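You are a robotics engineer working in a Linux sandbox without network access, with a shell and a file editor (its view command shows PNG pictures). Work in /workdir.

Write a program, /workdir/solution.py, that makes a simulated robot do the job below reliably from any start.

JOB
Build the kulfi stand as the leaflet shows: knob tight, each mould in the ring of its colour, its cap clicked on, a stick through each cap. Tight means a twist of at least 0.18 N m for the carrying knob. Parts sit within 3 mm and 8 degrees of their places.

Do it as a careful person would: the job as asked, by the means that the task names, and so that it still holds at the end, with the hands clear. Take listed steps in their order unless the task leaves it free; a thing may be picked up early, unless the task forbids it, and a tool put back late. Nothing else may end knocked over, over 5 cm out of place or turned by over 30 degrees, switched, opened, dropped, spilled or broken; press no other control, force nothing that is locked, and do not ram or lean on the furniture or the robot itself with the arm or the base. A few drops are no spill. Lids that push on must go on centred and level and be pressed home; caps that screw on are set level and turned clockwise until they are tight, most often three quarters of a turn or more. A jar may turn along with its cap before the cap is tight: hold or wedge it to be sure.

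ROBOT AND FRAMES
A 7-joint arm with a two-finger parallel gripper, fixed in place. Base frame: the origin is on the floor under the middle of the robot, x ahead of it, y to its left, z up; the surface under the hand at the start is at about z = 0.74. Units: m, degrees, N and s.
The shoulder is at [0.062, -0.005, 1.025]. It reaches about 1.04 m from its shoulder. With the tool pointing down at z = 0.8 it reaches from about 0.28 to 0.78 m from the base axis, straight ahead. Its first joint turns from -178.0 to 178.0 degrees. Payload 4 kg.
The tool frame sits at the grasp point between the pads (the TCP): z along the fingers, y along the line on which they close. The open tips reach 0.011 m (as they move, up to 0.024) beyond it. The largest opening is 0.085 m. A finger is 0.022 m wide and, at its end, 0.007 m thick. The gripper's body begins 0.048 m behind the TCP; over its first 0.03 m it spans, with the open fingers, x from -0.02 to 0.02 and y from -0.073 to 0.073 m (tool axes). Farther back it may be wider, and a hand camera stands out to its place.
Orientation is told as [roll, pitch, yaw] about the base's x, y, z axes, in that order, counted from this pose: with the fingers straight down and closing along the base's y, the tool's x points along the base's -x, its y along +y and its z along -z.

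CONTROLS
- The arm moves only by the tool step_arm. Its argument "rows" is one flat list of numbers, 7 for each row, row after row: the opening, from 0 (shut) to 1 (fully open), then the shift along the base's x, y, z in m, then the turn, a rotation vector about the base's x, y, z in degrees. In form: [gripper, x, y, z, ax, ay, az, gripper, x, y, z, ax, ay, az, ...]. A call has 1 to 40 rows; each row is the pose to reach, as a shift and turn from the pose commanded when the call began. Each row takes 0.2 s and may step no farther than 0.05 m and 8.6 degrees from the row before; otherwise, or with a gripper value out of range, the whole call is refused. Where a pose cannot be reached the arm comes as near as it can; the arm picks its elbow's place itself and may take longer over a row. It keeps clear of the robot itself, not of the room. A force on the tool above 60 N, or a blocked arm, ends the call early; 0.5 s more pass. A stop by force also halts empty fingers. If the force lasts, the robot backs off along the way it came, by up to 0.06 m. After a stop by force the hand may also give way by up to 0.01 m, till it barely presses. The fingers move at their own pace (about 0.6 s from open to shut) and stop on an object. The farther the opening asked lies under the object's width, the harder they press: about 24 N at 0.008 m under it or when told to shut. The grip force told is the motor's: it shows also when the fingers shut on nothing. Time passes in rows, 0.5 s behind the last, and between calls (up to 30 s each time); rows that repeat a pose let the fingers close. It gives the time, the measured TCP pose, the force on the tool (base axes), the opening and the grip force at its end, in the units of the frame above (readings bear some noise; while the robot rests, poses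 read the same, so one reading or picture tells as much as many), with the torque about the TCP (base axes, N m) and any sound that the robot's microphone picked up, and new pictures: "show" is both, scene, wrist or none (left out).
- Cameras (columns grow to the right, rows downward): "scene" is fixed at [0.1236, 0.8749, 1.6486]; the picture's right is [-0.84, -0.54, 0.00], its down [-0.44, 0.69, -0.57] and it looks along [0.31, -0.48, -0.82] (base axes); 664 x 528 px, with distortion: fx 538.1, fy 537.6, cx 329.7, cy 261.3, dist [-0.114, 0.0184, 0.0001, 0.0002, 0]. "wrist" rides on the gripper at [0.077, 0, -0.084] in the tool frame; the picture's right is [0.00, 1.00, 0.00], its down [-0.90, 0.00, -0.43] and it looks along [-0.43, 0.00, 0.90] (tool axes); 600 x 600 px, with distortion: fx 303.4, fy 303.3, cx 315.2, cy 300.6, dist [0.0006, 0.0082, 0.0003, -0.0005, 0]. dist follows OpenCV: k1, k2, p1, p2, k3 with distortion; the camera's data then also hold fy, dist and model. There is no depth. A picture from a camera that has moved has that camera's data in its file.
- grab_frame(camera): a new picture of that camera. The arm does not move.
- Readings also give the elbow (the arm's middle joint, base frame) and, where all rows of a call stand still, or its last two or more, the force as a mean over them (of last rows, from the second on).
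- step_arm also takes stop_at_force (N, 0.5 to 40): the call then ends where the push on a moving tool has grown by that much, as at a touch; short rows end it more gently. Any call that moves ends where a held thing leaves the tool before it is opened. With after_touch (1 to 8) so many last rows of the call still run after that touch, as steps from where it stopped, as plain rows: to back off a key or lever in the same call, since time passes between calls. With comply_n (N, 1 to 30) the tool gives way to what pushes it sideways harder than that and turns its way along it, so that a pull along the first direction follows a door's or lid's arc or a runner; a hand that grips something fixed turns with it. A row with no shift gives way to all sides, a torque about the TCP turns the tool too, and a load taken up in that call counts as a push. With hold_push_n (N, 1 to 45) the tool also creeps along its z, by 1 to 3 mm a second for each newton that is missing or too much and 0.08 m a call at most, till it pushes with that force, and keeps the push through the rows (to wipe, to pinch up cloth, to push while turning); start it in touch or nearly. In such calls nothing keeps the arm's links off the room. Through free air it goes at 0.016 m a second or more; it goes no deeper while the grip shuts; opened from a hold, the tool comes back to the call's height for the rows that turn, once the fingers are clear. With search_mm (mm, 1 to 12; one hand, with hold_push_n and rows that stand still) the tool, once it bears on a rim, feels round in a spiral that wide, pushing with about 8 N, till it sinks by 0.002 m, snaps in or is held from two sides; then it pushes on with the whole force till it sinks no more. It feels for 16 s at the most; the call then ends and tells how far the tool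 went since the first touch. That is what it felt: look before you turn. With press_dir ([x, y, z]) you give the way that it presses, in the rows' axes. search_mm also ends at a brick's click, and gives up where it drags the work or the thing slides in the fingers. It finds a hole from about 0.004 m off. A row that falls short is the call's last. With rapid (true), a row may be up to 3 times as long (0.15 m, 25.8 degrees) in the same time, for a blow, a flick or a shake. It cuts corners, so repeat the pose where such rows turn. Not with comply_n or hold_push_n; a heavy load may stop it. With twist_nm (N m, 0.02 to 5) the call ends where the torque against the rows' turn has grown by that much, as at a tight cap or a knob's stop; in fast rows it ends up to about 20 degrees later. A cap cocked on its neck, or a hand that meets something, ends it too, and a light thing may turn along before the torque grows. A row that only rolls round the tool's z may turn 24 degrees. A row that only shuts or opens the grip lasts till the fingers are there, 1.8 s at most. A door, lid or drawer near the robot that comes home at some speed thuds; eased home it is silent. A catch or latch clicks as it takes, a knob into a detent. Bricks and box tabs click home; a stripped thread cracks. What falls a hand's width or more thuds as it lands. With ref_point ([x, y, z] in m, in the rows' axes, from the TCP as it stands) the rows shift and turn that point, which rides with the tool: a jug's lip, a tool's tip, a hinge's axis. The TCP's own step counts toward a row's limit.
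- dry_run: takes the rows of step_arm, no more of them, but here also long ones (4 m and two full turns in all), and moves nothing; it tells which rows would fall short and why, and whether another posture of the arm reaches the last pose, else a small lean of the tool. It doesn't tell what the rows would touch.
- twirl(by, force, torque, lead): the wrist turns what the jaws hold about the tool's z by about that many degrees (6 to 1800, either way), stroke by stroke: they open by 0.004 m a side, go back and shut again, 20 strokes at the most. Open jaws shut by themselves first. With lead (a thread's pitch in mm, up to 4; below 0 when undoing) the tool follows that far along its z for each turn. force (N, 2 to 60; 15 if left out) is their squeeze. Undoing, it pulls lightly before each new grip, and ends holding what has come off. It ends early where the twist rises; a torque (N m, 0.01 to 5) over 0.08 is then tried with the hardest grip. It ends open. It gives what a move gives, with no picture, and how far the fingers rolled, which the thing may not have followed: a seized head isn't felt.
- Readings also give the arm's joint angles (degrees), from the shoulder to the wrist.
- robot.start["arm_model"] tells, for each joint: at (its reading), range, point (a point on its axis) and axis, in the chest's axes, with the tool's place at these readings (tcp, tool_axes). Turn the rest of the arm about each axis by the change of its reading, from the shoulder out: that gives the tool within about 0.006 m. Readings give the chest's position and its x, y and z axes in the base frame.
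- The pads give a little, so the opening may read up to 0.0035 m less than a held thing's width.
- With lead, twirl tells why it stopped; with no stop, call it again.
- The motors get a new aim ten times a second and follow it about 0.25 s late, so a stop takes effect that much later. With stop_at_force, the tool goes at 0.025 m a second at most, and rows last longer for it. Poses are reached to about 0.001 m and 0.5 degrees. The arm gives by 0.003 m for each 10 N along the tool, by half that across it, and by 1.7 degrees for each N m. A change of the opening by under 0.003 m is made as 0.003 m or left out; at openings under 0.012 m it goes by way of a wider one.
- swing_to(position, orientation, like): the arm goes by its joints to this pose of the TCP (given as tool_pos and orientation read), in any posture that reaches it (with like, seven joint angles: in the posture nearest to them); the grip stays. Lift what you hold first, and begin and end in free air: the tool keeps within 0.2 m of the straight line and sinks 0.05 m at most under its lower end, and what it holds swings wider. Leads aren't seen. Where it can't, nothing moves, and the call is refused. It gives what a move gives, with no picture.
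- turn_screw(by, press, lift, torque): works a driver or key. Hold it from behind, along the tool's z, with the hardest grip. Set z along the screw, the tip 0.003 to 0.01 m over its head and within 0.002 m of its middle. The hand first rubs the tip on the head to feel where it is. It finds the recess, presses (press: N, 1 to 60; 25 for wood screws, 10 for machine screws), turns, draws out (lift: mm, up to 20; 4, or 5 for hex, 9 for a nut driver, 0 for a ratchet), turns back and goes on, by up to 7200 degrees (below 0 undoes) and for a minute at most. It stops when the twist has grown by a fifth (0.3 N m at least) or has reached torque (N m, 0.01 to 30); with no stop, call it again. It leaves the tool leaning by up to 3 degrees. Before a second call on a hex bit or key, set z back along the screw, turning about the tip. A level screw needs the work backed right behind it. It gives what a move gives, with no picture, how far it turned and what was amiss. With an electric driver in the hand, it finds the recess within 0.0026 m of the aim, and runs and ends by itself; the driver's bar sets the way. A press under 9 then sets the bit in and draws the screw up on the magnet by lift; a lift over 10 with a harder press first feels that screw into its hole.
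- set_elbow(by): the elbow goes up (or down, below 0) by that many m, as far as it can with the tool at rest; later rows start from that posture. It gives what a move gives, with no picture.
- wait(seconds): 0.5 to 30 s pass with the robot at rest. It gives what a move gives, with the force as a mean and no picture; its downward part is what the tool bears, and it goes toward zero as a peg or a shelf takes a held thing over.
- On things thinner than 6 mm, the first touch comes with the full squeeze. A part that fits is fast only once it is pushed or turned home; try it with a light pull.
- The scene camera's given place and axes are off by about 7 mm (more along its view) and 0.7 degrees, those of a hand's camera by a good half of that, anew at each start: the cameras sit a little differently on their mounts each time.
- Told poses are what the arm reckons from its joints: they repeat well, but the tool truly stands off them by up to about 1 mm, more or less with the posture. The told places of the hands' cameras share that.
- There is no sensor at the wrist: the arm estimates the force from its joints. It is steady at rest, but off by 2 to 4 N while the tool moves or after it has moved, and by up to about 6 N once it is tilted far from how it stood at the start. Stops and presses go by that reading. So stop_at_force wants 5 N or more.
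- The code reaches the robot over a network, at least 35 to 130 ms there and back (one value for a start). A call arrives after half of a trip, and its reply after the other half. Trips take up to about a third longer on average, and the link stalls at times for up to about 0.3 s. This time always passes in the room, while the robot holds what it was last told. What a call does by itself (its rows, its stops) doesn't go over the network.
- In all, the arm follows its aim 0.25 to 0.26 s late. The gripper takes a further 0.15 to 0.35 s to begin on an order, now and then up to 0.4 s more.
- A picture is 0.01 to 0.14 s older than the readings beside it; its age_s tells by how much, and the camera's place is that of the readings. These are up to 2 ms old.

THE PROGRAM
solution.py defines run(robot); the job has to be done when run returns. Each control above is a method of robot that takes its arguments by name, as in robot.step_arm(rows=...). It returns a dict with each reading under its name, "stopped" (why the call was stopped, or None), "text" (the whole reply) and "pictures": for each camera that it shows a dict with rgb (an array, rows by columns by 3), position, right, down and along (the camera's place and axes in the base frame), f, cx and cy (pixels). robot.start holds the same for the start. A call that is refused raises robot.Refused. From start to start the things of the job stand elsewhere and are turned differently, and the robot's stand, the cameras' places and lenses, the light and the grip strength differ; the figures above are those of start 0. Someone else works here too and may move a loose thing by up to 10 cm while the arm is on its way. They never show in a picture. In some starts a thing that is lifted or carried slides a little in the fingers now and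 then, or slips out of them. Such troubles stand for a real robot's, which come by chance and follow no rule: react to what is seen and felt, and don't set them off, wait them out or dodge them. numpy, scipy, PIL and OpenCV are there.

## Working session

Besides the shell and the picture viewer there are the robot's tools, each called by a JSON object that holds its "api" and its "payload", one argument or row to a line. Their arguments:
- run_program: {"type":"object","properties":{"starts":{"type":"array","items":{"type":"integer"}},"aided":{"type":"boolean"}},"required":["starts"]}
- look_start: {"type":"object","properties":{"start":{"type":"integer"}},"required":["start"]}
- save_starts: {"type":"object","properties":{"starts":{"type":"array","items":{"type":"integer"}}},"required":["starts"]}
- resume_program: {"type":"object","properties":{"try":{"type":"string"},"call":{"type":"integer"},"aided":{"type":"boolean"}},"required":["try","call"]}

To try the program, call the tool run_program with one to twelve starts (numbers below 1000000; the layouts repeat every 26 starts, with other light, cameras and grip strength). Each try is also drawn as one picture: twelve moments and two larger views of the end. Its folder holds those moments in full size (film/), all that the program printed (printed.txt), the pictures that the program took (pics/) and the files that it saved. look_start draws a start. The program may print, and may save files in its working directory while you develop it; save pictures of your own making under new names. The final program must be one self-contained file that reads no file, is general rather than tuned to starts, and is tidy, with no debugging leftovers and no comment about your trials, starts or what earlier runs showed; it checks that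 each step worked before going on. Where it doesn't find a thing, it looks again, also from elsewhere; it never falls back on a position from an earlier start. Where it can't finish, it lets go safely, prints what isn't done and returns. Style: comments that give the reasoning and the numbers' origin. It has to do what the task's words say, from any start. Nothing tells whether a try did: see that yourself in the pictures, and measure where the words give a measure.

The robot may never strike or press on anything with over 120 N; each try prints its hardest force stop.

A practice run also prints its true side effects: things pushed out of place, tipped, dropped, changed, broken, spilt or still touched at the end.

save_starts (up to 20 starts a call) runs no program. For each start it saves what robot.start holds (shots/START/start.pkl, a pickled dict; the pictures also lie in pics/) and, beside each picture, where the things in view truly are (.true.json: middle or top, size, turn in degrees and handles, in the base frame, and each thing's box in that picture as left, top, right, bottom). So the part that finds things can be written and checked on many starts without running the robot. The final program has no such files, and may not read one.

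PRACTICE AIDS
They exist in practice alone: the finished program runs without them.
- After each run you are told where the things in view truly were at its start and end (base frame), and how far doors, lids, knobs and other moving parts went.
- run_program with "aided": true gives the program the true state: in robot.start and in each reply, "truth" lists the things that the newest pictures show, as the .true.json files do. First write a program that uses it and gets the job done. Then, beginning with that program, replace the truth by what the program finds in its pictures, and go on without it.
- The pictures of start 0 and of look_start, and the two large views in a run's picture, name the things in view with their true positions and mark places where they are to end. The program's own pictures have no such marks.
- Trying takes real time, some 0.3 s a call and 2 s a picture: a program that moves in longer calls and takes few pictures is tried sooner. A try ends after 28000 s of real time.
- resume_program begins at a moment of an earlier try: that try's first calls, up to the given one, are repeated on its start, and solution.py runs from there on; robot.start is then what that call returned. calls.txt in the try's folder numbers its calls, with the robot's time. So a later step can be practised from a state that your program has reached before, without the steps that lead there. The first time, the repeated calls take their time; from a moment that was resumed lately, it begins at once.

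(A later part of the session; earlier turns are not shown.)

```bash
cd /workdir && cat src/70_plan.py src/80_look.py
```

```text
# ---------------------------------------------------------------- choosing grasps and ways

# Where the pads may bear, in mm: from and to what height, how far to the side of the axis, the width there,
# and the height that they have to stay above to clear the part itself and its neighbours in the stand.
Zone = collections.namedtuple("Zone", "low high side width limit")
ZONES = {DISH: [Zone(5, 18, 12, 28, 5.6)], PLATE: [Zone(5, 18.8, 3, 25.6, 6.3)], SPACER: [Zone(1, 42, 3, 17.6, 14)],
         KNOB: [Zone(17, 29, 3, 33, -40)],
         MOULD: [Zone(44, 71, 3, 41, 54), Zone(44, 71, 3, 41, 60), Zone(44, 53, 3, 41, 0)],
         CAP: [Zone(1, 11, 3, 47.6, -40), Zone(12, 19, 3, 14.6, 12.8)],
         STICK: [Zone(85, 124, 2, 5.4, limit) for limit in (96, 109)]}
SLANTS = sorted({sign * slant for sign in (1, -1) for slant in (0, 4, 8, 12, 16, *np.arange(22.5, 181, 7.5))})
LEAST_ROOM = 1 * MM
AWKWARD = 6.0  # the cost of a move from which on a new grip is worth its while; an easy one costs 1 to 3
HOVER = 8 * MM  # how far above its first gate a part is lined up
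REST_RISE = 30 * MM  # how far a part comes straight down on to the table
LET_GO = 8 * MM  # how much wider than a part the fingers open to leave it

# tool is the tool's pose in the part's frame; start and goal are the part's poses.
Move = collections.namedtuple("Move", "cost tool width opening start goal", defaults=[None] * 5)
NO_MOVE = Move(np.inf)


@functools.cache
def pad_places(zone, slant):
    """For a tool slanted against the part's axis: places of the TCP in the part's xz plane, the length of the
    pads' bearing (mm) at each, and the pad's points from the TCP."""
    across, back = (values.ravel() for values in np.meshgrid(np.arange(-10.5, 11), np.arange(0.0, 37)))
    inside = np.hypot(np.maximum(np.abs(across) - 7.5, 0), np.maximum(3 - back, 0)) <= 3.2  # rounded corners
    across, back, tip = across[inside], back[inside], fingertip(zone.width * MM) / MM
    axes = tool_axes(0, slant)
    pad = np.c_[across, 0 * across, tip - back] @ axes.T
    worth = (1 - 0.4 * (across / 11) ** 2) * np.exp(-((back - 10) / 25) ** 2)  # best a little behind the tip
    places = np.array([(side, 0, height) for side in np.arange(-12, 13)
                       for height in np.arange(zone.low - 12, zone.high + 12, 0.5)]) - tip * axes[:, 2]
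    places = places[places[:, 2] + pad[:, 2].min() >= zone.limit]
    side, height = (places[:, None, axis] + pad[:, axis] for axis in (0, 2))
    bearing = np.clip(np.minimum(height - zone.low, zone.high - height), 0, 1) * np.maximum(1 - np.abs(side) / zone.side, 0)
    return places * MM, bearing @ worth / zone.side, pad * MM


def grasps(part):
    """Ways to hold the part where it lies; the pads close across its axis, on a line that is about level.

    For each (zone, slant, pad place, spin): the poses that the part may count as having, with their costs.
    """
    found = collections.defaultdict(list)
    floor = max(apply(part.pose, part.shape.surface)[:, 2].min(), TABLE_Z - MM)
    spins = range(0, 360, 90 if part.shape is DISH else 15)
    for start, zone, spin, slant in itertools.product(same_poses(part), ZONES[part.shape], spins, SLANTS):
        frame = start @ pose(axes=turn(Z, spin))
        up = frame[2, :3]
        if abs(up[1]) > 0.45 or up @ tool_axes(0, slant)[:, 2] > -0.45:
            continue
        places, bearing, pad = pad_places(zone, slant)
        lowest = frame[2, 3] + places @ up + (pad @ up).min() - abs(up[1]) * (zone.width / 2 + 10) * MM
        # As deep as the floor allows, and less deep, for where something low is in the way.
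        for usable in (bearing * (lowest > floor + lift * MM) for lift in (1.3, 4, 11.3, 30)):
            if usable.max(initial=0) > 3:
                starts = found[zone, slant, usable.argmax(), spin * part.shape.keyed]
                if not starts or starts[-1][1] is not frame and starts[-1][1] is not start:
                    starts.append((8 / usable.max() + abs(slant) / 45 + 2 * abs(up[1]), start if part.shape.keyed else frame))
    return found


def same_poses(part):
    """A round part's pose with its y axis level. If its ends are alike, any that is not below may be its top."""
    if part.shape.keyed:
        return [part.pose]
    axes = [part.pose[:3, 2]]
    if part.shape in (STICK, SPACER):
        axes = [axis for axis in (axes[0], -axes[0]) if axis[2] > -0.5]
    sides = [unit(cross(Z, axis)) if abs(axis[2]) < 0.999 else unit(cross(axis, X)) for axis in axes]
    return [pose(part.middle - part.shape.height / 2 * axis, np.array([cross(side, axis), side, axis]).T)
            for axis, side in zip(axes, sides)]


def cost_of(option):
    return option[0]


def cheapest(options, surcharge, limit):
    """Of sorted (cost, pose) options, the one that costs least with its surcharge, which is slow to work out."""
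    best = np.inf, None
    for cost, frame in options:
        if cost >= min(limit, best[0]):
            break
        best = min(best, (cost + surcharge(frame), frame), key=cost_of)
    return best


class Planner:
    def __init__(self, scene, kin):
        self.scene, self.kin = scene, kin

    def strain(self, tool, rise, leeway=0):
        """What it costs the arm to work at a pose and that far straight above it; infinite if it cannot."""
        lean = angle_between(tool[:3, 2], -Z)
        margin = -99 if lean > 63 + leeway else min(self.kin.margin(tool), self.kin.margin(shifted(tool, rise * Z)))
        if margin < -leeway:
            return np.inf
        return max(12 - margin, 0) / 25 + (self.kin.joints(tool)[6] / 160) ** 4 + lean / 150

    @staticmethod
    def crowding(room, tool, widths, rise, leeway=0):
        """What it costs that things are near the hand there, and on its way straight down."""
        least = min(room.of_hand(tool, width) for width in widths) + leeway
        for height in np.arange(15 * MM, rise, 15 * MM):
            if least >= LEAST_ROOM:
                least = min(least, room.of_hand(shifted(tool, height * Z), max(widths)) + leeway)
        return np.inf if least < LEAST_ROOM else 6 * MM / least - 6 * MM / FAR

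    def best_move(self, part, goals, rise, suits=lambda zone, slant: True):
        """The cheapest way to take the part to one of the goals, which are (cost, pose), coming down by rise."""
        at_start, at_goal = Room(self.scene, [part], part), Room(self.scene, [part])
        options, best = [], NO_MOVE
        for (zone, slant, place, spin), starts in grasps(part).items():
            tool = pose(axes=turn(Z, spin)) @ pose(pad_places(zone, slant)[0][place], tool_axes(0, slant))
            picks = sorted(((cost + self.strain(start @ tool, 45 * MM), start) for cost, start in starts), key=cost_of)
            if suits(zone, slant) and np.isfinite(picks[0][0]):
                places = sorted(((cost + self.strain(goal @ tool, rise), goal) for cost, goal in goals), key=cost_of)
                options.append((picks[0][0] + places[0][0], tool, zone.width * MM, picks, places))

        def picking(start):
            return min((self.crowding(at_start, start @ tool, (width + 2 * MM, opening), 60 * MM) + cost, opening)
                       for cost, opening in ((0, width + 14 * MM), (0.4, width + 6 * MM)))

        def placing(goal):
            return self.crowding(at_goal, goal @ tool, (width, width + LET_GO), rise)

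        for least, tool, width, picks, places in sorted(options, key=cost_of):
            if least < best.cost:
                place_cost, goal = cheapest(places, placing, best.cost - picks[0][0])
                pick_cost, start = cheapest(picks, lambda start: picking(start)[0], min(best.cost, 99) - place_cost)
                if pick_cost + place_cost < best.cost:
                    best = Move(pick_cost + place_cost, tool, width, picking(start)[1], start, goal)
        return best

    def best_goal(self, held, width, goals, rise):
        """The cheapest of the goals for a part as it is held, or None."""
        room, tool = Room(self.scene), inverse(held.pose)
        places = sorted(((cost + self.strain(goal @ tool, rise, 3), goal) for cost, goal in goals), key=cost_of)
        return cheapest(places, lambda goal: self.crowding(room, goal @ tool, (width, width + LET_GO), rise, MM), 99)[1]

    def seats(self, part):
        seats = [(0, seat_of(part) @ pose(axes=turn(Z, spin))) for spin in range(0, 360, 90 if part.shape.keyed else 10)]
        if part.shape is PLATE:  # as the leaflet shows it: the blue and green rings at the back
            seats = [(1.5 * (seat[:3, 0] @ self.scene.area.frame[:3, 0] < 0.707), seat) for _, seat in seats]
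        return seats

    def rests(self, part):
        """Places on free table, for a new grip. What is laid down points to the side, so that both its ends can be reached."""
        ground, shape = self.scene.ground, part.shape
        free = ground.bare & ~ground.under(self.scene.others(part))
        space = (ndimage.distance_transform_edt(np.pad(free, 1))[1:-1, 1:-1] * CELL - shape.bound).ravel()
        spots = ground.grid.reshape(-1, 3)
        merit = (np.minimum(space, 0.10) - 0.4 * np.abs(norm(spots[:, :2] - self.kin.shoulder[:2]) - 0.52)
                 - 0.06 * norm(spots - part.middle) - (space < 20 * MM))
        ways, rests = [(0, 0, range(0, 180, 20))], []
        if part.tilt > 60 and not shape.keyed:  # a mould lies on its taper
            ways.append((4, 77.6 if shape is MOULD else 90, (-120, -105, -90, -75, 75, 90, 105, 120)))
        for cost, tilt, spins in ways:
            axes = turn(Y, tilt)
            lie = pose(np.r_[-(axes @ shape.middle)[:2], -(shape.surface @ axes[2]).min()], axes)
            rests += [(cost + 10 * (merit.max() - merit[index]),
                       pose(spots[index], turn(Z, self.kin.azimuth(spots[index]) + spin)) @ lie @ pose(axes=turn(Z, roll)))
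                      for index in strongest(spots, merit, 4, 0.1) for spin in spins for roll in (0, 180)]
        return rests

    def to_seat(self, part):
        def suits(zone, slant):  # the knob is turned, and a cap is pressed home by its top, in the grip that sets it on
            return abs(slant) < 25 and zone.low > 10 if part.shape in (KNOB, CAP) else True

        return self.best_move(part, self.seats(part), part.gates[0] + HOVER, suits)

    def next_move(self, part):
        """The move to the part's seat or, if there is no good one, to a rest; and whether it is the former."""
        direct = self.to_seat(part)
        if direct.cost > AWKWARD and part.shape is not STICK:
            move = self.best_move(part, self.rests(part), REST_RISE)
            onward = self.to_seat(part.at(move.goal)).cost if move.cost < np.inf and move.goal[2, 2] > 0.9 else 0
            if max(move.cost, onward) < direct.cost - 1:
                return move, False
        return direct, True

    def route(self, start, end, room_at):
        """Up, round and down again, no higher than it takes to pass everything with room to spare."""
        def column(tool, height):
            rises = np.linspace(0, height - tool[2, 3], int((height - tool[2, 3]) / 0.02) + 2)[1:]
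            return [tool] + [self.kin.drawn_in(shifted(tool, rise * Z)) for rise in rises]

        def passes(poses, need, leaving=False):
            return all(self.kin.margin(tool) > least_margin and room_at(tool, leaving) >= need for tool in poses)

        least_margin = min(-6, self.kin.margin(start) - 3, self.kin.margin(end) - 3)
        tight = [min(room - 1.5 * MM, LEAST_ROOM) for room in (room_at(start, True), room_at(end))]
        for need, detour in ((18 * MM, False), (18 * MM, True), (8 * MM, False)):
            for height in np.arange(max(start[2, 3], end[2, 3]), max(start[2, 3], end[2, 3], 1.05) + 0.05, 0.015):
                up, down = column(start, height), column(end, height)
                stops = [up[-1], down[-1]]
                if detour:  # in front of the boards, fingers down
                    stops[1:1] = [self.kin.from_polar([self.kin.azimuth(tool[:3, 3]), 0.45, height, 0, 0, 0, 0])
                                  for tool in stops]
                across = [tool for a, b in zip(stops, stops[1:]) for tool in self.kin.arc(a, b)]
                if passes(across[::3], need) and passes(up[-1:] + across, need) and passes(across[:5], need, True) \
                        and passes(up[1:], tight[0], True) and passes(down[1:], tight[1]):
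                    return up, across + down[::-1]  # the corner's pose comes twice, or the arm's lag would cut it
        raise Setback("there is no free way for the hand")
# ---------------------------------------------------------------- going about and looking

# Viewpoints 0.3 m above the work area: the camera's place (x, y), what it looks at (x, y) and the hand's roll.
# The rolls differ so that calibration can tell the mount's error from the parts' places.
TOUR = (((-0.12, -0.46), (0.05, -0.42), -60), ((-0.12, -0.26), (0.05, -0.22), 60), ((-0.12, -0.06), (0.05, -0.04), -70),
        ((-0.12, 0.14), (0.05, 0.12), 75), ((-0.14, 0.36), (0.0, 0.32), -60), ((0.08, 0.33), (-0.02, 0.33), 0),
        ((0.08, 0.1), (0.01, 0.1), -60), ((0.08, -0.1), (0.01, -0.12), 60), ((0.08, -0.28), (0.01, -0.29), 0),
        ((0.08, -0.46), (0.01, -0.44), -40))
OUTER_TOUR = (*(((0.1, y), (0.25, y), 0) for y in (-0.25, -0.4, -0.55)), ((0.0, -0.6), (0.0, -0.62), 0),
              *(((-0.22, y), (-0.28, y), 0) for y in (-0.6, -0.4, -0.2, 0.0, 0.2, 0.4, 0.55)),
              ((-0.05, 0.55), (0.05, 0.55), 0), ((0.02, 0.42), (0.15, 0.5), 0))
CIRCLE = tuple((eye, (0, 0), 0) for eye in ((-0.11, -0.1), (0.02, -0.05), (0.02, 0.05), (-0.11, 0.1)))


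class Scout:
    """Takes the hand from place to place past all that is known, and keeps the scene up to date."""

    def __init__(self, robot):
        self.arm, self.mount, self.scene = Arm(robot), Mount(), Scene()
        self.kin = self.arm.kin
        self.planner = Planner(self.scene, self.kin)
        self.held = None  # the part in the fingers, with its pose in the tool's frame
        self.view = View(robot.start["pictures"]["wrist"], self.mount, self.arm.width)
        self.mount.note(self.arm.tool, self.view.told)

    def look(self):
        self.arm.stay(show="wrist")  # one row at rest outlasts the picture's age
        self.view = View(self.arm.reply["pictures"]["wrist"], self.mount, round(self.arm.width, 3))
        self.mount.note(self.arm.tool, self.view.told)
        return self.view

    def carried(self, tool):
        return [] if self.held is None else [self.held.at(tool @ self.held.pose)]

    def travel(self, target, opening=None):
        """Goes to a pose; any new opening is made once the hand has come up."""
        room, width = Room(self.scene), round(self.arm.width, 3)

        def room_at(tool, leaving=False):
            return min([room.of_hand(tool, width if leaving else opening or width)]
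                       + [room.of_part(part.shape, part.pose) for part in self.carried(tool)])

        up, onward = self.planner.route(self.arm.tool, target, room_at)
        if gap(self.arm.tool, up[-1])[0] < 2 * MM or self.arm.through(up):
            self.arm.opening = opening or self.arm.opening
            self.arm.through(onward)
        distance, angle = gap(self.arm.tool, target)
        if distance > 1.6 * MM or angle > 0.9:  # in free air the arm does better, so the aim is not what it was taken for
            log('aim off', distance / MM, angle)
            self.arm.aim = self.arm.tool
        if distance > 8 * MM or angle > 4:
            raise Setback(f"the arm stopped short ({self.arm.reply['stopped']})")

    def viewpoint(self, eye, target, roll):
        """The tool's pose for a picture of target from as near to eye, and as nearly so rolled, as the arm can."""
        clear_middle = unit([-0.17 if self.held is None else 0.15, 0, 1])  # of what the hand leaves of the picture
        azimuth = self.kin.azimuth(eye)
        for out, share in sorted(itertools.product(np.arange(-0.45, 0.3, 0.01), (1, 0.8, 0.6, 0.3, 0)),
                                 key=lambda choice: abs(choice[0]) - 0.1 * choice[1]):
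            place, axes = eye + out * towards(azimuth), tool_axes(azimuth + share * roll)
            axes = shortest_turn(axes @ clear_middle, unit(target - place)) @ axes
            tool = pose(place - axes @ self.mount.true[:3, 3], axes)
            if self.kin.margin(tool) > 2 and abs(self.kin.joints(tool)[4]) < 80:
                return tool
        return None

    def tour(self, frame, stops):
        views, room = [], Room(self.scene)
        height, opening = (0.3, Arm.FULL_OPENING) if self.held is None else (0.33 + self.held.shape.height, None)
        for eye, target, roll in stops:
            tool = self.viewpoint(apply(frame, [*eye, height]), apply(frame, [*target, 0]), roll)
            if tool is not None and room.of_hand(tool, Arm.FULL_OPENING) >= FAR:
                self.travel(tool, opening)
                views.append(self.look())
                self.view.masked = self.carried(self.view.tool)
        return views

    def find_area(self):
        """Takes up the arm's working posture and finds the boards, by looking round if the fixed camera misses one."""
        self.arm.swing(self.kin.from_polar([self.kin.azimuth(self.arm.tool[:3, 3]), 0.48, 1.03, 0, 0, 0, 0]))
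        area = work_area([View(self.arm.robot.start["pictures"]["scene"])], self.kin)
        if area is None or not 0.3 < area.half[1] < 0.45:  # together the boards span 0.75 m
            views = self.tour(pose([*self.kin.shoulder[:2], TABLE_Z + 0.1]),
                              [(0.5 * towards(way)[:2], 0.58 * towards(way)[:2], 0) for way in range(-120, 121, 24)])
            self.mount.grey = table_grey(views)
            area = work_area(views, self.kin)
        if area is None:
            raise Setback("the boards with the parts were not found")
        self.scene.area = area

    def survey(self):
        """The first look at everything, which also calibrates the camera."""
        scene = self.scene
        views = self.tour(scene.area.frame, TOUR)
        calibrate_by_hand(views)
        self.mount.grey = table_grey(views)
        scene.area = work_area(views, self.kin) or scene.area
        large = [part for part in scene.parts if part.shape in (STAND, DISH, PLATE, MOULD)]
        scene.locate(large, views, scene.area.grown(0.2))
        calibrate_by_parts(views, scene.others())
        scene.locate([part for part in scene.parts if part.pose is None or part in large], views, scene.area.grown(0.2))
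        scene.map_ground(views)
        self.search()

    def search(self):
        """Looks all over the table for the parts that are lost, and checks the others."""
        scene, views = self.scene, []
        for stops in (TOUR, OUTER_TOUR):
            if scene.lost:
                views += self.tour(scene.area.frame, stops)
                scene.update(views, scene.area.grown(0.3))
                scene.map_ground(views)

    def circle(self, place):
        """Views of a place on the table from four sides, and the region that they cover."""
        frame = pose([*place[:2], TABLE_Z], turn(Z, self.kin.azimuth(place)))
        return self.tour(frame, CIRCLE), Region(frame, (0.16, 0.16))

    def look_around(self, wanted):
        """Looks for the lost parts near where they were, and everywhere if the wanted one or the stand is not there."""
        scene = self.scene
        for part, place in list(scene.lost.items()):
            if part in scene.lost and place is not None:
                log('around', part.name)
                scene.lost[part] = None
                scene.update(*self.circle(place))
                wanted = part if part in scene.lost else wanted
        if wanted in scene.lost or scene.stand in scene.lost:
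            self.search()
        if scene.stand in scene.lost:
            raise Setback("the stand was not found")
```

```bash
cd /workdir && cat src/42_parts.py src/44_hand.py src/65_scene.py
```

```text
# The parts' sizes in mm were measured by fitting these models to close pictures from several sides.
RING_OFFSET = 36.0  # the rings' middles lie this far along both sides of the square post
RING_PLACES = [(RING_OFFSET * x, RING_OFFSET * y) for x, y in ((1, 1), (1, -1), (-1, -1), (-1, 1))]
STAND = Shape([Solid((78, 2.5), (80, 4.4), (80, 7.4), (78, 10)), Solid((8.85, 10), (8.85, 58), square=True),
               Solid((5.9, 58), (5.9, 74.2), square=True), Solid((4.9, 74.2), (4.9, 118.2)),
               Solid((4.05, 118.2), (4.05, 132))], [mark(78, 10)])
DISH = Shape([Solid((72.9, 0), (72.9, 6.4)), Solid((13.85, 4), (13.85, 18), square=True)],
             [mark(70.25, 6.4), mark(9.6, 18, square=True)])
PLATE = Shape([Solid((79.8, 0), (79.8, 5)), Solid((12.8, 5), (12.8, 18.8))],
              [mark(6.5, 18.8, square=True)] + [mark(size, 5, at=at) for at in RING_PLACES for size in (22.5, 26.85)])
SPACER = Shape([Solid((8.85, 0), (8.85, 42.6))], [mark(size, *end) for size in (5.75, 8.42) for end in ((42.6, 1), (0, -1))])
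KNOB = Shape([Solid((9.5, 0), (9.5, 13)), Solid((9.5, 13), (16.3, 17), (16.3, 29), (14.05, 32))],
             [mark(4.6, 0, -1), mark(14.05, 32)])
MOULD = Shape([Solid((10.85, 0), (20.3, 43.5), (20.3, 72))], [mark(17.55, 72)])
CAP = Shape([Solid((23.45, 0), (23.75, 11.2)), Solid((7.45, 11.2), (7.45, 18.8))],
            [mark(3.1, 18.5), mark(3.1, 0, -1), mark(21, 0, -1)])
STICK = Shape([Solid((2, 0), (2.7, 1), (2.7, 124), (2, 125))])
HOLDER = Shape([Solid((8.7, 0), (8.7, 26.5))])  # the wooden socket that a stick waits in
COLOURS = ("blue", "green", "yellow", "red")  # the plate's rings, in the order of RING_PLACES


class Part:
    """A thing of the job. Seen from any side, each of its paints lies within paint_gap of its middle."""

    def __init__(self, name, shape, paints=("edge",), paint_gap=11 * MM):
        self.name, self.shape, self.paints, self.paint_gap = name, shape, paints, paint_gap
        self.pose = self.carrier = self.seat = self.gates = None

    def on(self, carrier, height, gates, at=(0, 0)):
        """Its place in the carrier's frame, in mm. Gates are the heights where it has to get past an edge."""
        self.carrier, self.seat = carrier, pose(np.array([*at, height]) * MM)
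        self.gates = (np.array(gates) - height) * MM
        return self

    @property
    def middle(self):
        return apply(self.pose, self.shape.middle)

    @property
    def tilt(self):
        return angle_between(self.pose[:3, 2], Z)

    @property
    def plain(self):
        """Whether it is of one colour all over."""
        return len(self.paints) == 1 and self.paints[0] != "edge"

    def at(self, frame):
        other = copy.copy(self)
        other.pose = frame
        return other


def seat_of(part):
    """Where the part belongs, given where its carrier is: plumb under the carrier's edge that it meets first."""
    seat = part.carrier.pose @ part.seat
    return turned_about(seat, apply(seat, part.gates[0] * Z), shortest_turn(seat[:3, 2], Z))


def off_seat(part):
    """How far the part's middle is from its place on its carrier."""
    return norm(part.middle - apply(part.carrier.pose @ part.seat, part.shape.middle))


def is_set_on(part):
    """Whether the part sits upright over its seat and is past its first gate."""
    offset = part.pose[:3, 3] - seat_of(part)[:3, 3]
    return norm(offset[:2]) < 5 * MM and -5 * MM < offset[2] < part.gates[0] - 1.5 * MM and part.tilt < 8


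def stands_in_holder(part):
    return part.shape is STICK and part.tilt < 10 and part.pose[2, 3] < BOARD_Z + 15 * MM


def holder_of(stick):
    return Part("holder", HOLDER).at(pose([*apply(stick.pose, 13 * MM * Z)[:2], BOARD_Z]))


def parts_of_the_job():
    """In the leaflet's order."""
    stand = Part("stand", STAND)
    dish = Part("drip dish", DISH, ("slate",), 13 * MM).on(stand, 10, (132, 58))
    plate = Part("holder plate", PLATE, COLOURS, 36 * MM).on(stand, 58, (132, 118.2, 74.2))
    spacer = Part("spacer tube", SPACER).on(stand, 76.8, (132, 118.2))
    knob = Part("knob", KNOB, ("black",), 1 * MM).on(stand, 119.4, (132,))
    moulds = [Part(f"{colour} mould", MOULD, (colour,), 1 * MM).on(plate, -44, (5, -36), at)
              for colour, at in zip(COLOURS, RING_PLACES)]
    caps = [Part(f"{colour} cap", CAP, (colour,), 1 * MM).on(mould, 64, (72,)) for colour, mould in zip(COLOURS, moulds)]
    sticks = [Part(f"stick for the {cap.name}", STICK, ("edge", "wood"), 4 * MM).on(cap, -61, (19.2,)) for cap in caps]
    return [stand, dish, plate, spacer, knob, *moulds, *caps, *sticks]
# ---------------------------------------------------------------- the hand

FAR = 20 * MM  # room that is ample


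def link_end(width):
    """A finger swings on a 57.5 mm link; this is the link's run along the tool's y and z."""
    out = width / 2 - 5.65 * MM
    return np.array([out, np.sqrt((57.5 * MM) ** 2 - out ** 2)])


def fingertip(width):
    """How far the tips reach beyond the TCP: 11 mm when open, 24 mm when nearly shut."""
    return link_end(width)[1] - 33 * MM


class Hand:
    """The gripper at one opening, with camera and wrist, as boxes with rounded edges in the tool's frame."""

    def __init__(self, width):
        self.boxes = []
        half, tip = width / 2 / MM, fingertip(width) / MM
        pivot = np.array([13.2, -77.5])
        knuckle = pivot + link_end(width) / MM
        swing = heading(link_end(width)) - heading(link_end(0.0853))
        crank = [30.6, -83.5] + 31.7 * towards(swing - 6.8)[:2]
        for a, b, half_x, half_y in (((half + 3.6, tip - 37.5), (half + 3.6, tip), 11, 3.6),  # pad
                                     ((half + 9, tip - 38), (half + 5.5, tip - 5), 8, 4.5),  # its back
                                     ((half + 9, tip - 36), (half + 30, tip - 52), 13.5, 8),  # finger joint
                                     (pivot, knuckle + 6 * unit(knuckle - pivot), 19.5, 6.5),  # inner link
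                                     (crank + [0, -6], (half + 25.5, tip - 51), 13.5, 7)):  # outer link
            for side in (1, -1):
                self.add_bar([0, side * a[0], a[1]], [0, side * b[0], b[1]], half_x, half_y, rounding=3)
        self.fingers = len(self.boxes)
        self.add_bar([0, 0, -48], [0, 0, -70], 16, 22, rounding=3)  # palm
        self.add_bar([0, 0, -66], [0, 0, -90], 31, 40, rounding=5)  # its shoulders
        self.add_bar([0, 0, -66], [0, 0, -180], 38, 43, rounding=25)  # gripper's body
        self.add_bar([0, 0, -120], [0, 0, -360], 47, 47, rounding=45)  # wrist
        self.add_bar([77, 0, -83], [91, 0, -112], 18, 18, rounding=4)  # camera, with room for its mount's error
        self.add_bar([30, 0, -122], [85, 0, -100], 9, 12)  # its bracket
        self.add_bar([30, 0, -157], [82, 0, -157], 24, 50, rounding=12)  # housing above the camera
        self.add_bar([-30, 0, -127], [-63, 0, -127], 22, 20)  # plug opposite
        signs = np.array(list(itertools.product((-1, 1), repeat=3)))
        self.corners = np.array([apply(frame, signs * (half - 0.3 * rounding)) for frame, half, rounding in self.boxes])

    def add_bar(self, a, b, half_x, half_y, rounding=0):
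        a, b = np.array(a) * MM, np.array(b) * MM
        along = unit(b - a)
        x = X if a[0] == b[0] else cross(Y, along)
        frame = pose((a + b) / 2, np.array([x, cross(along, x), along]).T)
        self.boxes.append((frame, np.array([half_x * MM, half_y * MM, norm(b - a) / 2]), rounding * MM))

    def distances(self, points):
        """For each box, its distance from the nearest of the points: below zero if one is inside, FAR at most."""
        result = np.full(len(self.boxes), FAR)
        points = points[within(points, self.corners.reshape(-1, 3), FAR)]
        for index, (frame, half, rounding) in enumerate(self.boxes if len(points) else ()):
            near = points[within(points, self.corners[index], FAR + 0.3 * rounding)]
            if len(near):
                over = np.abs((near - frame[:3, 3]) @ frame[:3, :3]) - (half - rounding)
                result[index] = (norm(np.maximum(over, 0)) + np.minimum(over.max(1), 0)).min() - rounding
        return np.minimum(result, FAR)


def within(points, corners, margin):
    return ((points > corners.min(0) - margin) & (points < corners.max(0) + margin)).all(1)


@functools.lru_cache(64)
def hand_at(width):
    return Hand(width)
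# ---------------------------------------------------------------- what is known of the scene

class Scene:
    """Where the parts were last seen. A loose part's pose is None while it is held or lost."""

    def __init__(self):
        self.parts = parts_of_the_job()
        self.stand = self.parts[0]
        self.built = [self.stand]  # the parts that are in their places
        self.lost = dict.fromkeys(self.parts)  # the parts to be looked for, each with where to look first, or None
        self.checked = set()  # those that were seen from several sides just now
        self.holders = []
        self.area = self.ground = None

    def others(self, *without):
        names = [part.name for part in without]
        return [part for part in self.parts + self.holders if part.pose is not None and part.name not in names]

    def loose(self):
        return self.others(*self.built, *self.holders)

    def top_disc(self):
        return [part for part in self.built if part.shape.keyed][-1]

    def move_built(self, motion, newly_in=()):
        """Moves the stand with all that is in it, as far as a thing can move that stays flat on the table."""
        moved = motion @ self.stand.pose
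        motion = pose([*moved[:2, 3], TABLE_Z], turn(Z, heading(moved[:3, 0]))) @ inverse(self.stand.pose)
        for part in (*self.built, *newly_in):
            part.pose = motion @ part.pose

    def lose(self, part):
        self.lost[part] = part.middle
        if part not in self.built:
            part.pose = None

    def locate(self, wanted, views, region, fallen=False):
        """Looks for parts in the views, the plainest first, since what is found rules out places for the rest.

        With fallen, they may also lie on the stand, and sticks and spacer on their sides.
        """
        for part in sorted(wanted, key=lambda part: [part.shape is shape for shape in (SPACER, STICK, STAND)]):
            others = [other for other in self.others(part) if not (part.shape is STICK and other.shape is HOLDER)]
            if part is self.stand and len(self.built) > 1:
                top = self.top_disc()
                frame = find(top, views, region, self.others(*self.built), axes=[Z], highest=top.pose[2, 3] + 0.015)
                if frame is not None:
                    self.move_built(frame @ inverse(top.pose))
            else:
                axes = [Z] if part.shape in (STICK, SPACER) and not fallen else None
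                frame = find(part, views, region, others, axes=axes)
                if frame is None and fallen and part.carrier in self.built:
                    frame = find_on_carrier(part, views, others)
                    if frame is None:
                        frame = find(part, views, region, others, highest=TABLE_Z + 0.1)
                part.pose = frame
                if frame is not None and part is self.stand:
                    self.move_built(np.eye(4))
            if frame is None:
                self.lost.setdefault(part)
                continue
            self.lost.pop(part, None)
            self.checked.add(part)
            if stands_in_holder(part):
                self.holders = [holder_of(part)] + [holder for holder in self.holders
                                                    if norm(holder.middle - holder_of(part).middle) > 15 * MM]

    def map_ground(self, views):
        self.ground = Ground(views, self.area.grown((0.27, 0.3)), self.others())

    def update(self, views, region):
        """Checks the loose parts that the views show well, and looks for all that are lost."""
        for part in self.loose():
            near, others = showing(part, views), self.others(part)
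            fit = settle(part, near, others) if len(near) > 1 else None
            if fit is not None and holds_up(fit, near, others):
                part.pose = fit.pose
                self.checked.add(part)
            elif fit is not None and fit.seen > 1.7 and region.holds(part.middle):
                log('gone', fit, paint_share(fit.part, near, others), part.name)
                self.lose(part)
        self.locate(self.lost, views, region, fallen=True)

    def confirm(self, view):
        """Gives up the loose parts that a view should show plainly, and does not."""
        for part in self.loose():
            if part not in self.checked and norm(part.middle - view.eye) < 0.3 and showing(part, [view]):
                others = self.others(part)
                match = Match.of_part(part, view, 4, others)
                if match.share > 0.7:
                    log('confirm', part, match.support(2.5).mean(), paint_share(part, [view], others))
                    if match.support(2.5).mean() + 0.5 * paint_share(part, [view], others) < 0.55:
                        self.lose(part)

    def close_fit(self, part, views):
        """Refines a loose part's pose from close by. Height and tilt are known well from the survey's wider base."""
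        tilt, spin, others = part.tilt % 180 > 0.01, part.shape.keyed, self.others(part)
        fit = track(part, views, (1.5, 1.5, 0.5, tilt, tilt, 2 * spin), (5, 5, 0.7, 3 * tilt, 3 * tilt, 6 * spin), others)
        log('close', fit, round(paint_share(fit.part, views, others), 2))
        if fit.support > 0.42 and paint_share(fit.part, views, others) > 0.2:
            part.pose = fit.pose
        elif part in self.checked:
            self.checked.remove(part)  # it is trusted this once
        else:
            self.lose(part)

    def follow_stand(self, views, newly_in=()):
        """Follows the stand, which any touch may shift. Its turn shows well only once the plate is on."""
        riders = [*self.built[1:], *newly_in]
        turning = any(part.shape is PLATE for part in self.built)
        fit = track(self.stand, views, (1.5, 1.5, 0.3, 0, 0, 1.5 * turning), (6, 6, 0.3, 0, 0, 10 * turning),
                    self.others(self.stand, *riders), riders=riders)
        log('stand', fit)
        if fit.seen > 0.4 and fit.support > 0.35:
            self.move_built(fit.motion, newly_in)
        elif fit.seen > 0.4 and self.stand not in self.checked:
            for part in (self.stand, *newly_in):
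                self.lose(part)
            raise Setback("the stand is not where it was")

    def follow_mould(self, mould, views):
        """A mould, with any cap on it, within the play of its ring."""
        riders = [part for part in self.built if part.carrier is mould]
        fit = track(mould, views, (0.7, 0.7, 0.2, 0.5, 0.5, 0), (1.3, 1.3, 0.3, 1.5, 1.5, 0),
                    self.others(mould, *riders), pivot=mould.pose[:3, 3], riders=riders)
        log('carrier', fit)
        if fit.seen > 0.2 and fit.support > 0.35 and off_seat(fit.part) < 3.5 * MM:
            for part in (mould, *riders):
                part.pose = fit.motion @ part.pose

    def check_placed(self, part, views):
        """Looks whether a part that was left on its seat is there, or else near it."""
        tilt, spin = 1.0 * (part.shape in (MOULD, CAP, STICK)), 1.5 * (part.shape is PLATE)
        fit = track(part, views, (0.7, 0.7, 0.3, tilt, tilt, spin), (1.2, 1.2, 4, 3, 3, spin), self.others(part))
        log('placed', fit, round(off_seat(fit.part) / MM, 1))
        if fit.support < 0.3:
            self.lose(part)
        elif tilt or off_seat(fit.part) > 3 * MM:
            part.pose = fit.pose
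        else:  # the post holds it better than it can be seen
            part.pose = part.pose @ pose(axes=turn(Z, fit.change[5]))


class Room:
    """How much room the hand, and what it holds, has among the things of the scene."""

    def __init__(self, scene, without=(), touched=None):
        things = [apply(part.pose, part.shape.surface) for part in scene.others(*without)]
        self.things, self.floor = np.vstack([np.zeros((0, 3)), *things]), np.zeros((0, 3))
        if scene.ground is not None:
            self.things, self.floor = np.vstack([self.things, scene.ground.clutter]), scene.ground.boards
        if touched is not None:  # the pads may come as near to the part they grip as to the floor
            self.floor = np.vstack([self.floor, apply(touched.pose, touched.shape.surface)])

    def of_hand(self, tool, width):
        hand, back = hand_at(width), inverse(tool)
        corners = apply(tool, hand.corners)

        def distances(points):
            return hand.distances(apply(back, points[within(points, corners.reshape(-1, 3), FAR)]))

        over_floor = np.minimum(distances(self.floor), corners[..., 2].min(1) - TABLE_Z)
        if over_floor[:2].min() < 0.2 * MM or over_floor[2:].min() < 2 * MM:
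            return -MM
        return distances(self.things).min()

    def of_part(self, shape, frame):
        points = apply(frame, shape.surface)
        near = np.vstack([cloud[within(cloud, points, FAR)] for cloud in (self.things, self.floor)])
        return min(shape.distance(apply(inverse(frame), near)).min(initial=FAR), points[:, 2].min() - TABLE_Z)
```

```bash
cd /workdir && cat src/50_fit.py devlog.py rv.py ed.py mk.sh lg.sh sm.py
```

```text
# ---------------------------------------------------------------- fitting shapes to pictures

CHANCE = 0.25  # share of a shape's edges that clutter meets by chance


class Match:
    """Edge points of a thing at a pose, each paired with the picture's best edge within reach pixels across it."""

    def __init__(self, view, frame, local, across, reach):
        self.view, self.local, self.pixels = view, local, view.project(apply(frame, local))
        self.scale = view.focal[0] / norm(frame[:3, 3] - view.eye)
        along = unit(np.cross(across, local - apply(inverse(frame), view.eye)))
        tangents = unit(view.project(apply(frame, local + 1e-4 * along)) - self.pixels)
        self.normals = tangents[:, ::-1] * [1, -1]
        outwards = view.project(apply(frame, local + 1e-4 * across)) - self.pixels
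        self.normals *= np.sign((outwards * self.normals).sum(1))[:, None]

        steps = np.arange(-reach - 1, reach + 1.1, 0.5)
        spots = (self.pixels[:, None, None] + steps[None, :, None, None] * self.normals[:, None, None]
                 + np.array([-1.2, 0, 1.2])[None, None, :, None] * tangents[:, None, None])
        profile = sample(smooth(view), spots).mean(2)
        slope = norm(profile[:, :-2] - profile[:, 2:])
        before, peak, after = slope[:, :-2], slope[:, 1:-1], slope[:, 2:]
        merit = np.sqrt(peak) * np.exp(-(steps[2:-2] / reach) ** 2) * (peak >= before) * (peak > after)
        best = np.arange(len(local)), merit.argmax(1)
        bend = np.minimum(before - 2 * peak + after, -1e-6)
        self.offsets = steps[2:-2][best[1]] + np.clip(0.25 * (before - after) / bend, -0.5, 0.5)[best]
        # Grain makes slopes of about 3 grey levels a pixel; from 10 on an edge counts fully.
        self.weights = np.clip((peak[best] - 3) / 7, 0, 1) * (merit[best] > 0)

    @classmethod
    def of_part(cls, part, view, reach, blockers=()):
        local, across = part.shape.edges(apply(inverse(part.pose), view.eye))
        seen = in_sight(view, apply(part.pose, local), blockers)
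        match = cls(view, part.pose, local[seen], across[seen], reach)
        match.share = seen.mean()
        return match

    def misses(self, frame):
        """In pixels, were the part at that pose."""
        moved = self.view.project(apply(frame, self.local)) - self.pixels
        return np.nan_to_num((moved * self.normals).sum(1) - self.offsets)

    def trust(self, frame, reach):
        """Weights for the misses: edges are good to 0.3 px, but a view counts as 25 separate edges at most."""
        weights = self.weights / (1 + (self.misses(frame) / (0.35 * reach)) ** 2) ** 2
        return np.sqrt(weights / max(1, weights.sum() / 25)) / 0.3

    def support(self, slack=0.8):
        """How well each edge is met. From close by, the shapes' own errors of some 0.3 mm add to the slack."""
        return self.weights * np.exp(-0.5 * self.offsets ** 2 / (slack ** 2 + (0.3 * MM * self.scale) ** 2))

    def hits(self, frames, slack):
        """For many poses at once: about how many of the edges would be met within slack pixels."""
        some = slice(None, None, len(self.local) // 120 + 1)
        points = self.local[some] @ frames[:, :3, :3].swapaxes(1, 2) + frames[:, None, :3, 3]
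        ways = np.round(np.nan_to_num(heading(self.normals[some].T)) * EDGE_WAYS / 180).astype(int) % EDGE_WAYS
        off = edge_gaps(self.view)[(ways, *cells(self.view.rgb, self.view.project(points)))] / 4
        return np.maximum(1 - (off / slack) ** 2, 0).sum(1) * some.step


def cast_about(merit):
    """The six values of best merit, up to about 2.5 off: random guesses, ever closer round the best so far."""
    rng, best = np.random.default_rng(0), np.zeros((10, 6))
    for size, slack in ((1.1, 5), (0.45, 3.5), (0.2, 2.5), (0.1, 2)):
        guesses = np.vstack([best, np.repeat(best, 70, axis=0) + rng.normal(0, size, (700, 6))])
        best = guesses[np.argsort(-merit(guesses, slack) * np.exp(-0.01 * norm(guesses) ** 2))[:10]]
    return best[0]


def gauss_newton(misses, weights, values, rounds=2):
    """Reweighted least squares on values that are scaled to be about 1 off at most."""
    for _ in range(rounds):
        here, scale = misses(values), weights(values)
        slopes = np.array([misses(values + 1e-3 * step) - here for step in np.eye(len(values))]) * scale / 1e-3
        values = values - np.linalg.solve(slopes @ slopes.T + np.eye(len(values)), slopes @ (here * scale) + values)
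    return values


class Fit:
    """Moves a part, with any riders that are fixed to it, until the edges lie on those of the views.

    spread: how far off it may be, in mm along and degrees about the axes (the base's, if none are given).
    With wide, the nearest edges need not be the right ones, and the whole spread is searched first.
    """

    def __init__(self, part, views, spread, blockers=(), axes=None, pivot=None, riders=(), wide=False):
        anchor = pose(part.middle if pivot is None else pivot, axes)
        spread, values = np.array(spread, float), np.zeros(7)
        group = [part, *riders]

        def motion(x):
            return anchor @ small_pose(x[:6] * spread) @ inverse(anchor)

        def match(reach):
            moved = [one.at(motion(values) @ one.pose) for one in group]
            return [(one, Match.of_part(now, view, reach, [*blockers, *(other for other in moved if other is not now)]))
                    for one, now in zip(group, moved) for view in views]

        def misses(x):  # the last value lets all outlines grow a little, as blur and bloom make them
            move = motion(x)
            return np.concatenate([found.misses(move @ one.pose) + 0.2 * x[6] for one, found in pairs])

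        def merit(guesses, slack):
            motions = np.array([motion(guess) for guess in guesses])
            return sum(found.hits(motions @ one.pose, slack) for one, found in pairs)

        if wide:
            pairs = match(2)
            values[:6] = cast_about(merit)
        for reach in (3, 2, 1.5):
            pairs = match(reach)
            values = gauss_newton(
                misses, lambda x: np.concatenate([found.trust(motion(x) @ one.pose, reach) for one, found in pairs]),
                values)
        self.wide, self.motion, self.change = wide, motion(values), values[:6] * spread
        self.pose = self.motion @ part.pose
        self.part = part.at(self.pose)
        pairs = match(2)
        support = np.concatenate([found.support() for _, found in pairs])
        self.seen = sum(found.share for _, found in pairs)  # in whole views of one part
        self.support = support.sum() / (len(support) + 3)


def track(part, views, usual, unusual, blockers=(), **how):
    """The fit within the usual spread, unless one within the unusual spread is clearly better."""
    near, far = Fit(part, views, usual, blockers, **how), Fit(part, views, unusual, blockers, wide=True, **how)
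    near.other, far.other = far, near
    return far if far.support > near.support + 0.1 else near


def stick_swivel(stick, view, pivot):
    """How far a held stick has swivelled about the line on which the pads close.

    That leaves it on the same line in the picture, so its tip is looked for along that line: at an edge, with
    flanks and an even colour all the way up to it.
    """
    hinge, sight = view.tool[:3, 1], view.eye - stick.pose[:3, 3]
    radius, height = STICK.solids[0].profile[1]
    tip = apply(stick.pose, radius * unit((sight @ stick.pose[:3, :3]) * [1, 1, 0]) + height * Z)
    if angle_between(sight, stick.pose[:3, 2]) > 50 or not in_sight(view, tip[None])[0]:
        return 0.0
    angles = np.arange(-22, 22, 0.1) * np.sign(cross(hinge, tip - pivot) @ sight)  # from the fingers outwards
    tips = np.array([pivot + turn(hinge, angle) @ (tip - pivot) for angle in angles])
    pixels = view.project(tips)
    steps = np.gradient(pixels, axis=0)
    slope = norm(sample(smooth(view), pixels + unit(steps)) - sample(smooth(view), pixels - unit(steps))) / 2
    flanks = np.mean([Match(view, np.eye(4), tips + radius * side, 0 * tips + side, 2).support(1.3)
                      for side in (hinge, -hinge)], axis=0)
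    likeness = np.cumsum((flanks - 0.4 - 0.12 * np.maximum(slope - 3, 0)) * norm(steps))
    way = np.cumsum(norm(steps))
    merit = np.interp(way - 3, way, likeness) + 2.5 * np.sqrt(np.minimum(slope, 25))  # an edge's blur is 3 px wide
    return angles[np.argmax(np.where(slope == ndimage.maximum_filter1d(slope, 15), merit, -np.inf))]


# ---- DEV ONLY
import pickle, time as _time, traceback as _tb
np.set_printoptions(precision=2, suppress=True, linewidth=200)
_LOG = open('log.txt', 'w'); _SNAP = []
def _p(*a): print('%6.1f' % B.arm.reply['time'], *a, file=_LOG, flush=True)
_N = {'kulfi stand': 'stand', 'carrying knob': 'knob', 'bamboo stick': 'stick'}
def _err(part):
    T = [t for t in (_TRUTH[0] or []) if part.name.startswith(_N.get(t['name'], t['name'].replace('mould cap', 'cap')))]
    if not T: return ''
    t = min(T, key=lambda t: norm(part.middle - t['centre']))
    return 'err %s tilt %.1f/%s' % (((part.middle - t['centre']) / MM).round(1), part.tilt, t['tilt'])
_LAST = {}; _CUR = [None]; _TRUTH = [None]; _CALLS = [0]; _PICS = [0]
_call = Arm.call
def _c(self, control, **a):
    _call(self, control, **a); _CALLS[0] += 1
    if self.reply.get('pictures'):
        _TRUTH[0] = self.reply.get('truth'); _PICS[0] += 1
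        for t in _TRUTH[0] or []:
            o = _LAST.get(t['name']); _LAST[t['name']] = t
            if o and 'stick' not in t['name'] and norm(np.subtract(o['centre'], t['centre'])) > 0.004 and not (_CUR[0] or '').startswith(_N.get(t['name'], t['name'].replace('mould cap', 'cap'))):
                _p('   TRUTH moved', t['name'], o['centre'], t['centre'], t['tilt'], 'pic', _PICS[0])
    odd = [l for l in self.reply['text'].split('\n') if not re.match(r'(time|mean force|joints allow|tool_pos|orientation|force|ft_torque|width|gripper_force|joint angles|elbow|chest)', l) and 'picture' not in l and '.png' not in l and l.strip()]
    odd = [l for l in odd if not re.match(r'(ran|Ran|done|Done)', l)]
    if odd: _p('   call', _CALLS[0], '|'.join(odd).replace('the force on the tool changed by as much as was asked','FORCE').split('; the commanded pose')[0][:300])
Arm.call = _c
def log(kind, *a):
    arm = B.arm
    if kind == 'find':
        _p('find', a[0], np.array(a[1:5]), a[5].middle.round(3) * 1000, round(a[5].tilt))
    elif kind == 'move':
        part, m, final = a; _CUR[0] = part.name
        _p('==', part.name, 'final' if final else 'REST', 'cost %.1f' % m.cost, '' if m is NO_MOVE else 'slant %.0f w %.0f/%.0f tcp %s' % (angle_between(m.tool[:3, 2], -Z) * np.sign(m.tool[2, 0]), m.width / MM, m.opening / MM, (m.tool[:3, 3] / MM).round()), 'call', _CALLS[0])
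    elif a and isinstance(a[0], Fit):
        f = a[0]; _p('  ', kind, 'pic', _PICS[0], f.change.round(1), 'sup %.2f/%.2f seen %.1f' % (f.support, getattr(f, 'other', f).support, f.seen), _err(f.part), *a[1:])
        v = B.view; _SNAP.append((kind, _PICS[0], f.part.name, f.pose))
    elif kind == 'confirm':
        if a[1] + 0.5 * a[2] < 0.8: _p('   confirm', a[0].name, np.array(a[1:]), 'pic', _PICS[0], _err(a[0]))
    elif kind == 'at grasp':
        _p('   at grasp', ((arm.tool - a[1])[:3, 3] / MM), 'F', arm.force)
    elif kind == 'closed':
        _p('   closed %.1f' % (arm.width / MM), arm.reply['gripper_force'], 'F', arm.force)
    elif kind == 'placed':
        p = a[0]; _p('   placed', ((inverse(p.carrier.pose @ p.seat) @ p.pose)[:3, 3] / MM).round(1), _err(p), *a[1:])
    elif kind == 'text':
        _p('   z %.1f' % ((arm.tool[2, 3] - TABLE_Z) / MM), 'F', arm.force, 'T', arm.torque, 'w %.1f' % (arm.width / MM), *a)
    else:
        _p('  ', kind, *[round(x, 2) if isinstance(x, float) else x for x in a], 'F', arm.force)
_VIEWS = []
_look = Scout.look
def _l(self):
    v = _look(self); P = self.arm.reply['pictures']['wrist']
    _VIEWS.append({k: x for k, x in P.items() if k != 'rgb'} | dict(n=_PICS[0], call=_CALLS[0], width=v.width, truth=_TRUTH[0], poses=[p.pose for p in self.scene.parts], built=[p.name for p in self.scene.built], held=self.held and (self.held.name, self.held.pose), holders=[h.pose for h in self.scene.holders]))
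    return v
Scout.look = _l
_run = run
def run(robot):
    t0 = _time.process_time()
    try: _run(robot)
    except Exception as e:
        _p(_tb.format_exc()); print('EXC', repr(e)[:200])
    finally:
        g = B.scene.ground
        pickle.dump(dict(views=_VIEWS, snaps=_SNAP, mount=B.mount.__dict__, area=B.scene.area and B.scene.area.__dict__, ground=g and g.__dict__ | dict(region=g.region.__dict__), start={k: v for k, v in robot.start.items() if k != 'pictures'}), open('dev.pkl', 'wb'))
        _p('END calls', _CALLS[0], 'pics', _PICS[0], 'cpu %.0f' % (_time.process_time() - t0))
_init = Scout.__init__
def _i(self, robot):
    global B
    B = self; _init(self, robot)
Scout.__init__ = _i
from dev import *
from t2 import overlay
class Run:
    def __init__(s,name):
        s.dir=sorted(glob.glob(f'/workdir/runs/{name}' if '_' in name else f'/workdir/runs/*_start{name}'))[-1]; s.d=d=pickle.load(open(s.dir+'/dev.pkl','rb')); s.m=Mount(); s.m.__dict__.update(d['mount']); s.K=Kinematics(d['start']); s.V={}
    def meta(s,n): return [v for v in s.d['views'] if v['n']==n][0]
    def view(s,n):
        if n not in s.V:
            v=s.meta(n); s.V[n]=View(v|dict(rgb=cv2.imread(sorted(glob.glob(s.dir+'/pics/*_wrist.png'),key=lambda f:int(f.split('/')[-1].split('_')[0]))[n])[...,::-1]),s.m,v['width'])
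        return s.V[n]
    def scene(s,n):
        v=s.meta(n); S=Scene()
        for p,T in zip(S.parts,v['poses']): p.pose=T
        S.built=[p for nm in v['built'] for p in S.parts if p.name==nm]; S.holders=[Part('holder',HOLDER).at(T) for T in v['holders']]
        g=s.d['ground']
        if g: G=Ground.__new__(Ground); G.__dict__.update(g); G.region=Region(g['region']['frame'],g['region']['half']); S.ground=G
        S.area=Region(s.d['area']['frame'],s.d['area']['half']); S.by={p.name:p for p in S.parts}; return S
    def draw(s,n,size=600,centre=None,half=None,kinds=None,dots=True):
        v=s.view(n); by={p.name:p for p in parts_of_the_job()}; sn=[x for x in s.d['snaps'] if x[1]==n and (kinds is None or x[0] in kinds)]
        if half is None: c,h=np.array([300,300.]),300
        else:
            c3=apply(sn[-1][3],by[sn[-1][2]].shape.middle if centre is None else np.array(centre)*MM); c=v.project(c3); h=half*MM*v.focal[0]/norm(c3-v.eye)
        k=size/2/h; M=np.array([[k,0,size/2-k*c[0]],[0,k,size/2-k*c[1]]]); im=cv2.warpAffine(v.rgb[...,::-1].copy(),M,(size,size),flags=cv2.INTER_CUBIC)
        im=cv2.convertScaleAbs(im,alpha=235/max(np.percentile(im,97),30))
        for j,(kind,_,name,T) in enumerate(sn if dots else []):
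            p,a=by[name].shape.edges(apply(inverse(T),v.eye))
            for q in v.project(apply(T,p))*k+M[:,2]:
                if np.isfinite(q).all() and abs(q).max()<9999: cv2.circle(im,(int(q[0]*16),int(q[1]*16)),16,(255,0,255) if kind=='held' else (0,255,0),-1,cv2.LINE_AA,4)
        cv2.putText(im,str(n),(5,20),0,.6,(0,255,255),2); return im
if __name__=='__main__':
    R=Run(sys.argv[1]); ns=sys.argv[2:]; mont([R.draw(int(n),600 if len(ns)<3 else 480) for n in ns],'v/a.png',min(3,len(ns)))
def sub(f,a,b):
    f='/workdir/src/'+[n for n in __import__('os').listdir('/workdir/src') if n.startswith(str(f))][0] if isinstance(f,int) else f
    s=open(f).read(); assert s.count(a)==1,(f,s.count(a),a); open(f,'w').write(s.replace(a,b))
def between(f,a,b,new):
    f='/workdir/src/'+[n for n in __import__('os').listdir('/workdir/src') if n.startswith(str(f))][0] if isinstance(f,int) else f
    s=open(f).read(); i=s.index(a); j=s.index(b,i+1) if b else len(s); open(f,'w').write(s[:i]+new+s[j:])
#!/bin/bash
cd /workdir; for f in src/*.py; do cat $f; echo; echo; done > solution.py; cat devlog.py >> solution.py; python -m py_compile solution.py
#!/bin/bash
# lg.sh start from-pattern lines
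d=$(ls -d /workdir/runs/*_start$1 | tail -1); grep -v " find \|call [0-9]* stopped in row [0-9]*: FORCE$" $d/log.txt | sed 's/  */ /g' | grep -m1 -A${3:-40} -- "$2" | cut -c1-${4:-150}
import sys,glob,re,numpy as np
run=sys.argv[1] if len(sys.argv)>1 and sys.argv[1]!='-' else sorted(glob.glob('runs/*'))[-1][5:8]
N=int(sys.argv[2]) if len(sys.argv)>2 else 10
for d in sorted(glob.glob(f'runs/{run}_start*'),key=lambda d:int(d.split('start')[1])):
    out=[];cur='';tw=[];pr=[]
    for l in open(d+'/log.txt'):
        l=re.sub(' +',' ',l.strip())
        if '==' in l:
            cur=l.split('== ')[1].split(' final')[0].split(' REST')[0].replace('stick for the','st')
            if 'REST' in l: out.append(l.split()[0]+' REST '+cur)
            continue
        if ' stroke ' in l: tw.append(l.split()[-1].replace('0.','.')); last=l.split()[-3]; continue
        if 'pressed' in l: pr.append(str(round(float(re.search(r'F \[(.*?)\]',l)[1].split()[2])))); continue
        m=re.search(r'err \[(.*?)\] tilt ([\d.]+)/(\d+)',l)
        bad=m and re.search(' (held|stand|carrier|placed) pic',l) and (np.abs(np.array(m[1].split(),float)*[1,1,.7]).max()>2.2 or abs(float(m[2])-float(m[3]))>3 or 'held' in l and 4<float(m[3])<60)
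        if bad or re.search('SETBACK|searched|TRUTH|thud|crack|gone|aim off|Error|END|around|final look|undone',l): out.append(f'[{cur}] '*('END' not in l)+re.sub(r' F \[.*','',l)[:140])
    print('#',d.split('start')[1],'tw',' '.join(tw[-7:]),len(tw),tw and last,'press',' '.join(pr),out[-1] if out and 'END' in out[-1] else '')
    for l in [o for o in out if 'END' not in o][:N]: print('   ',l)
```

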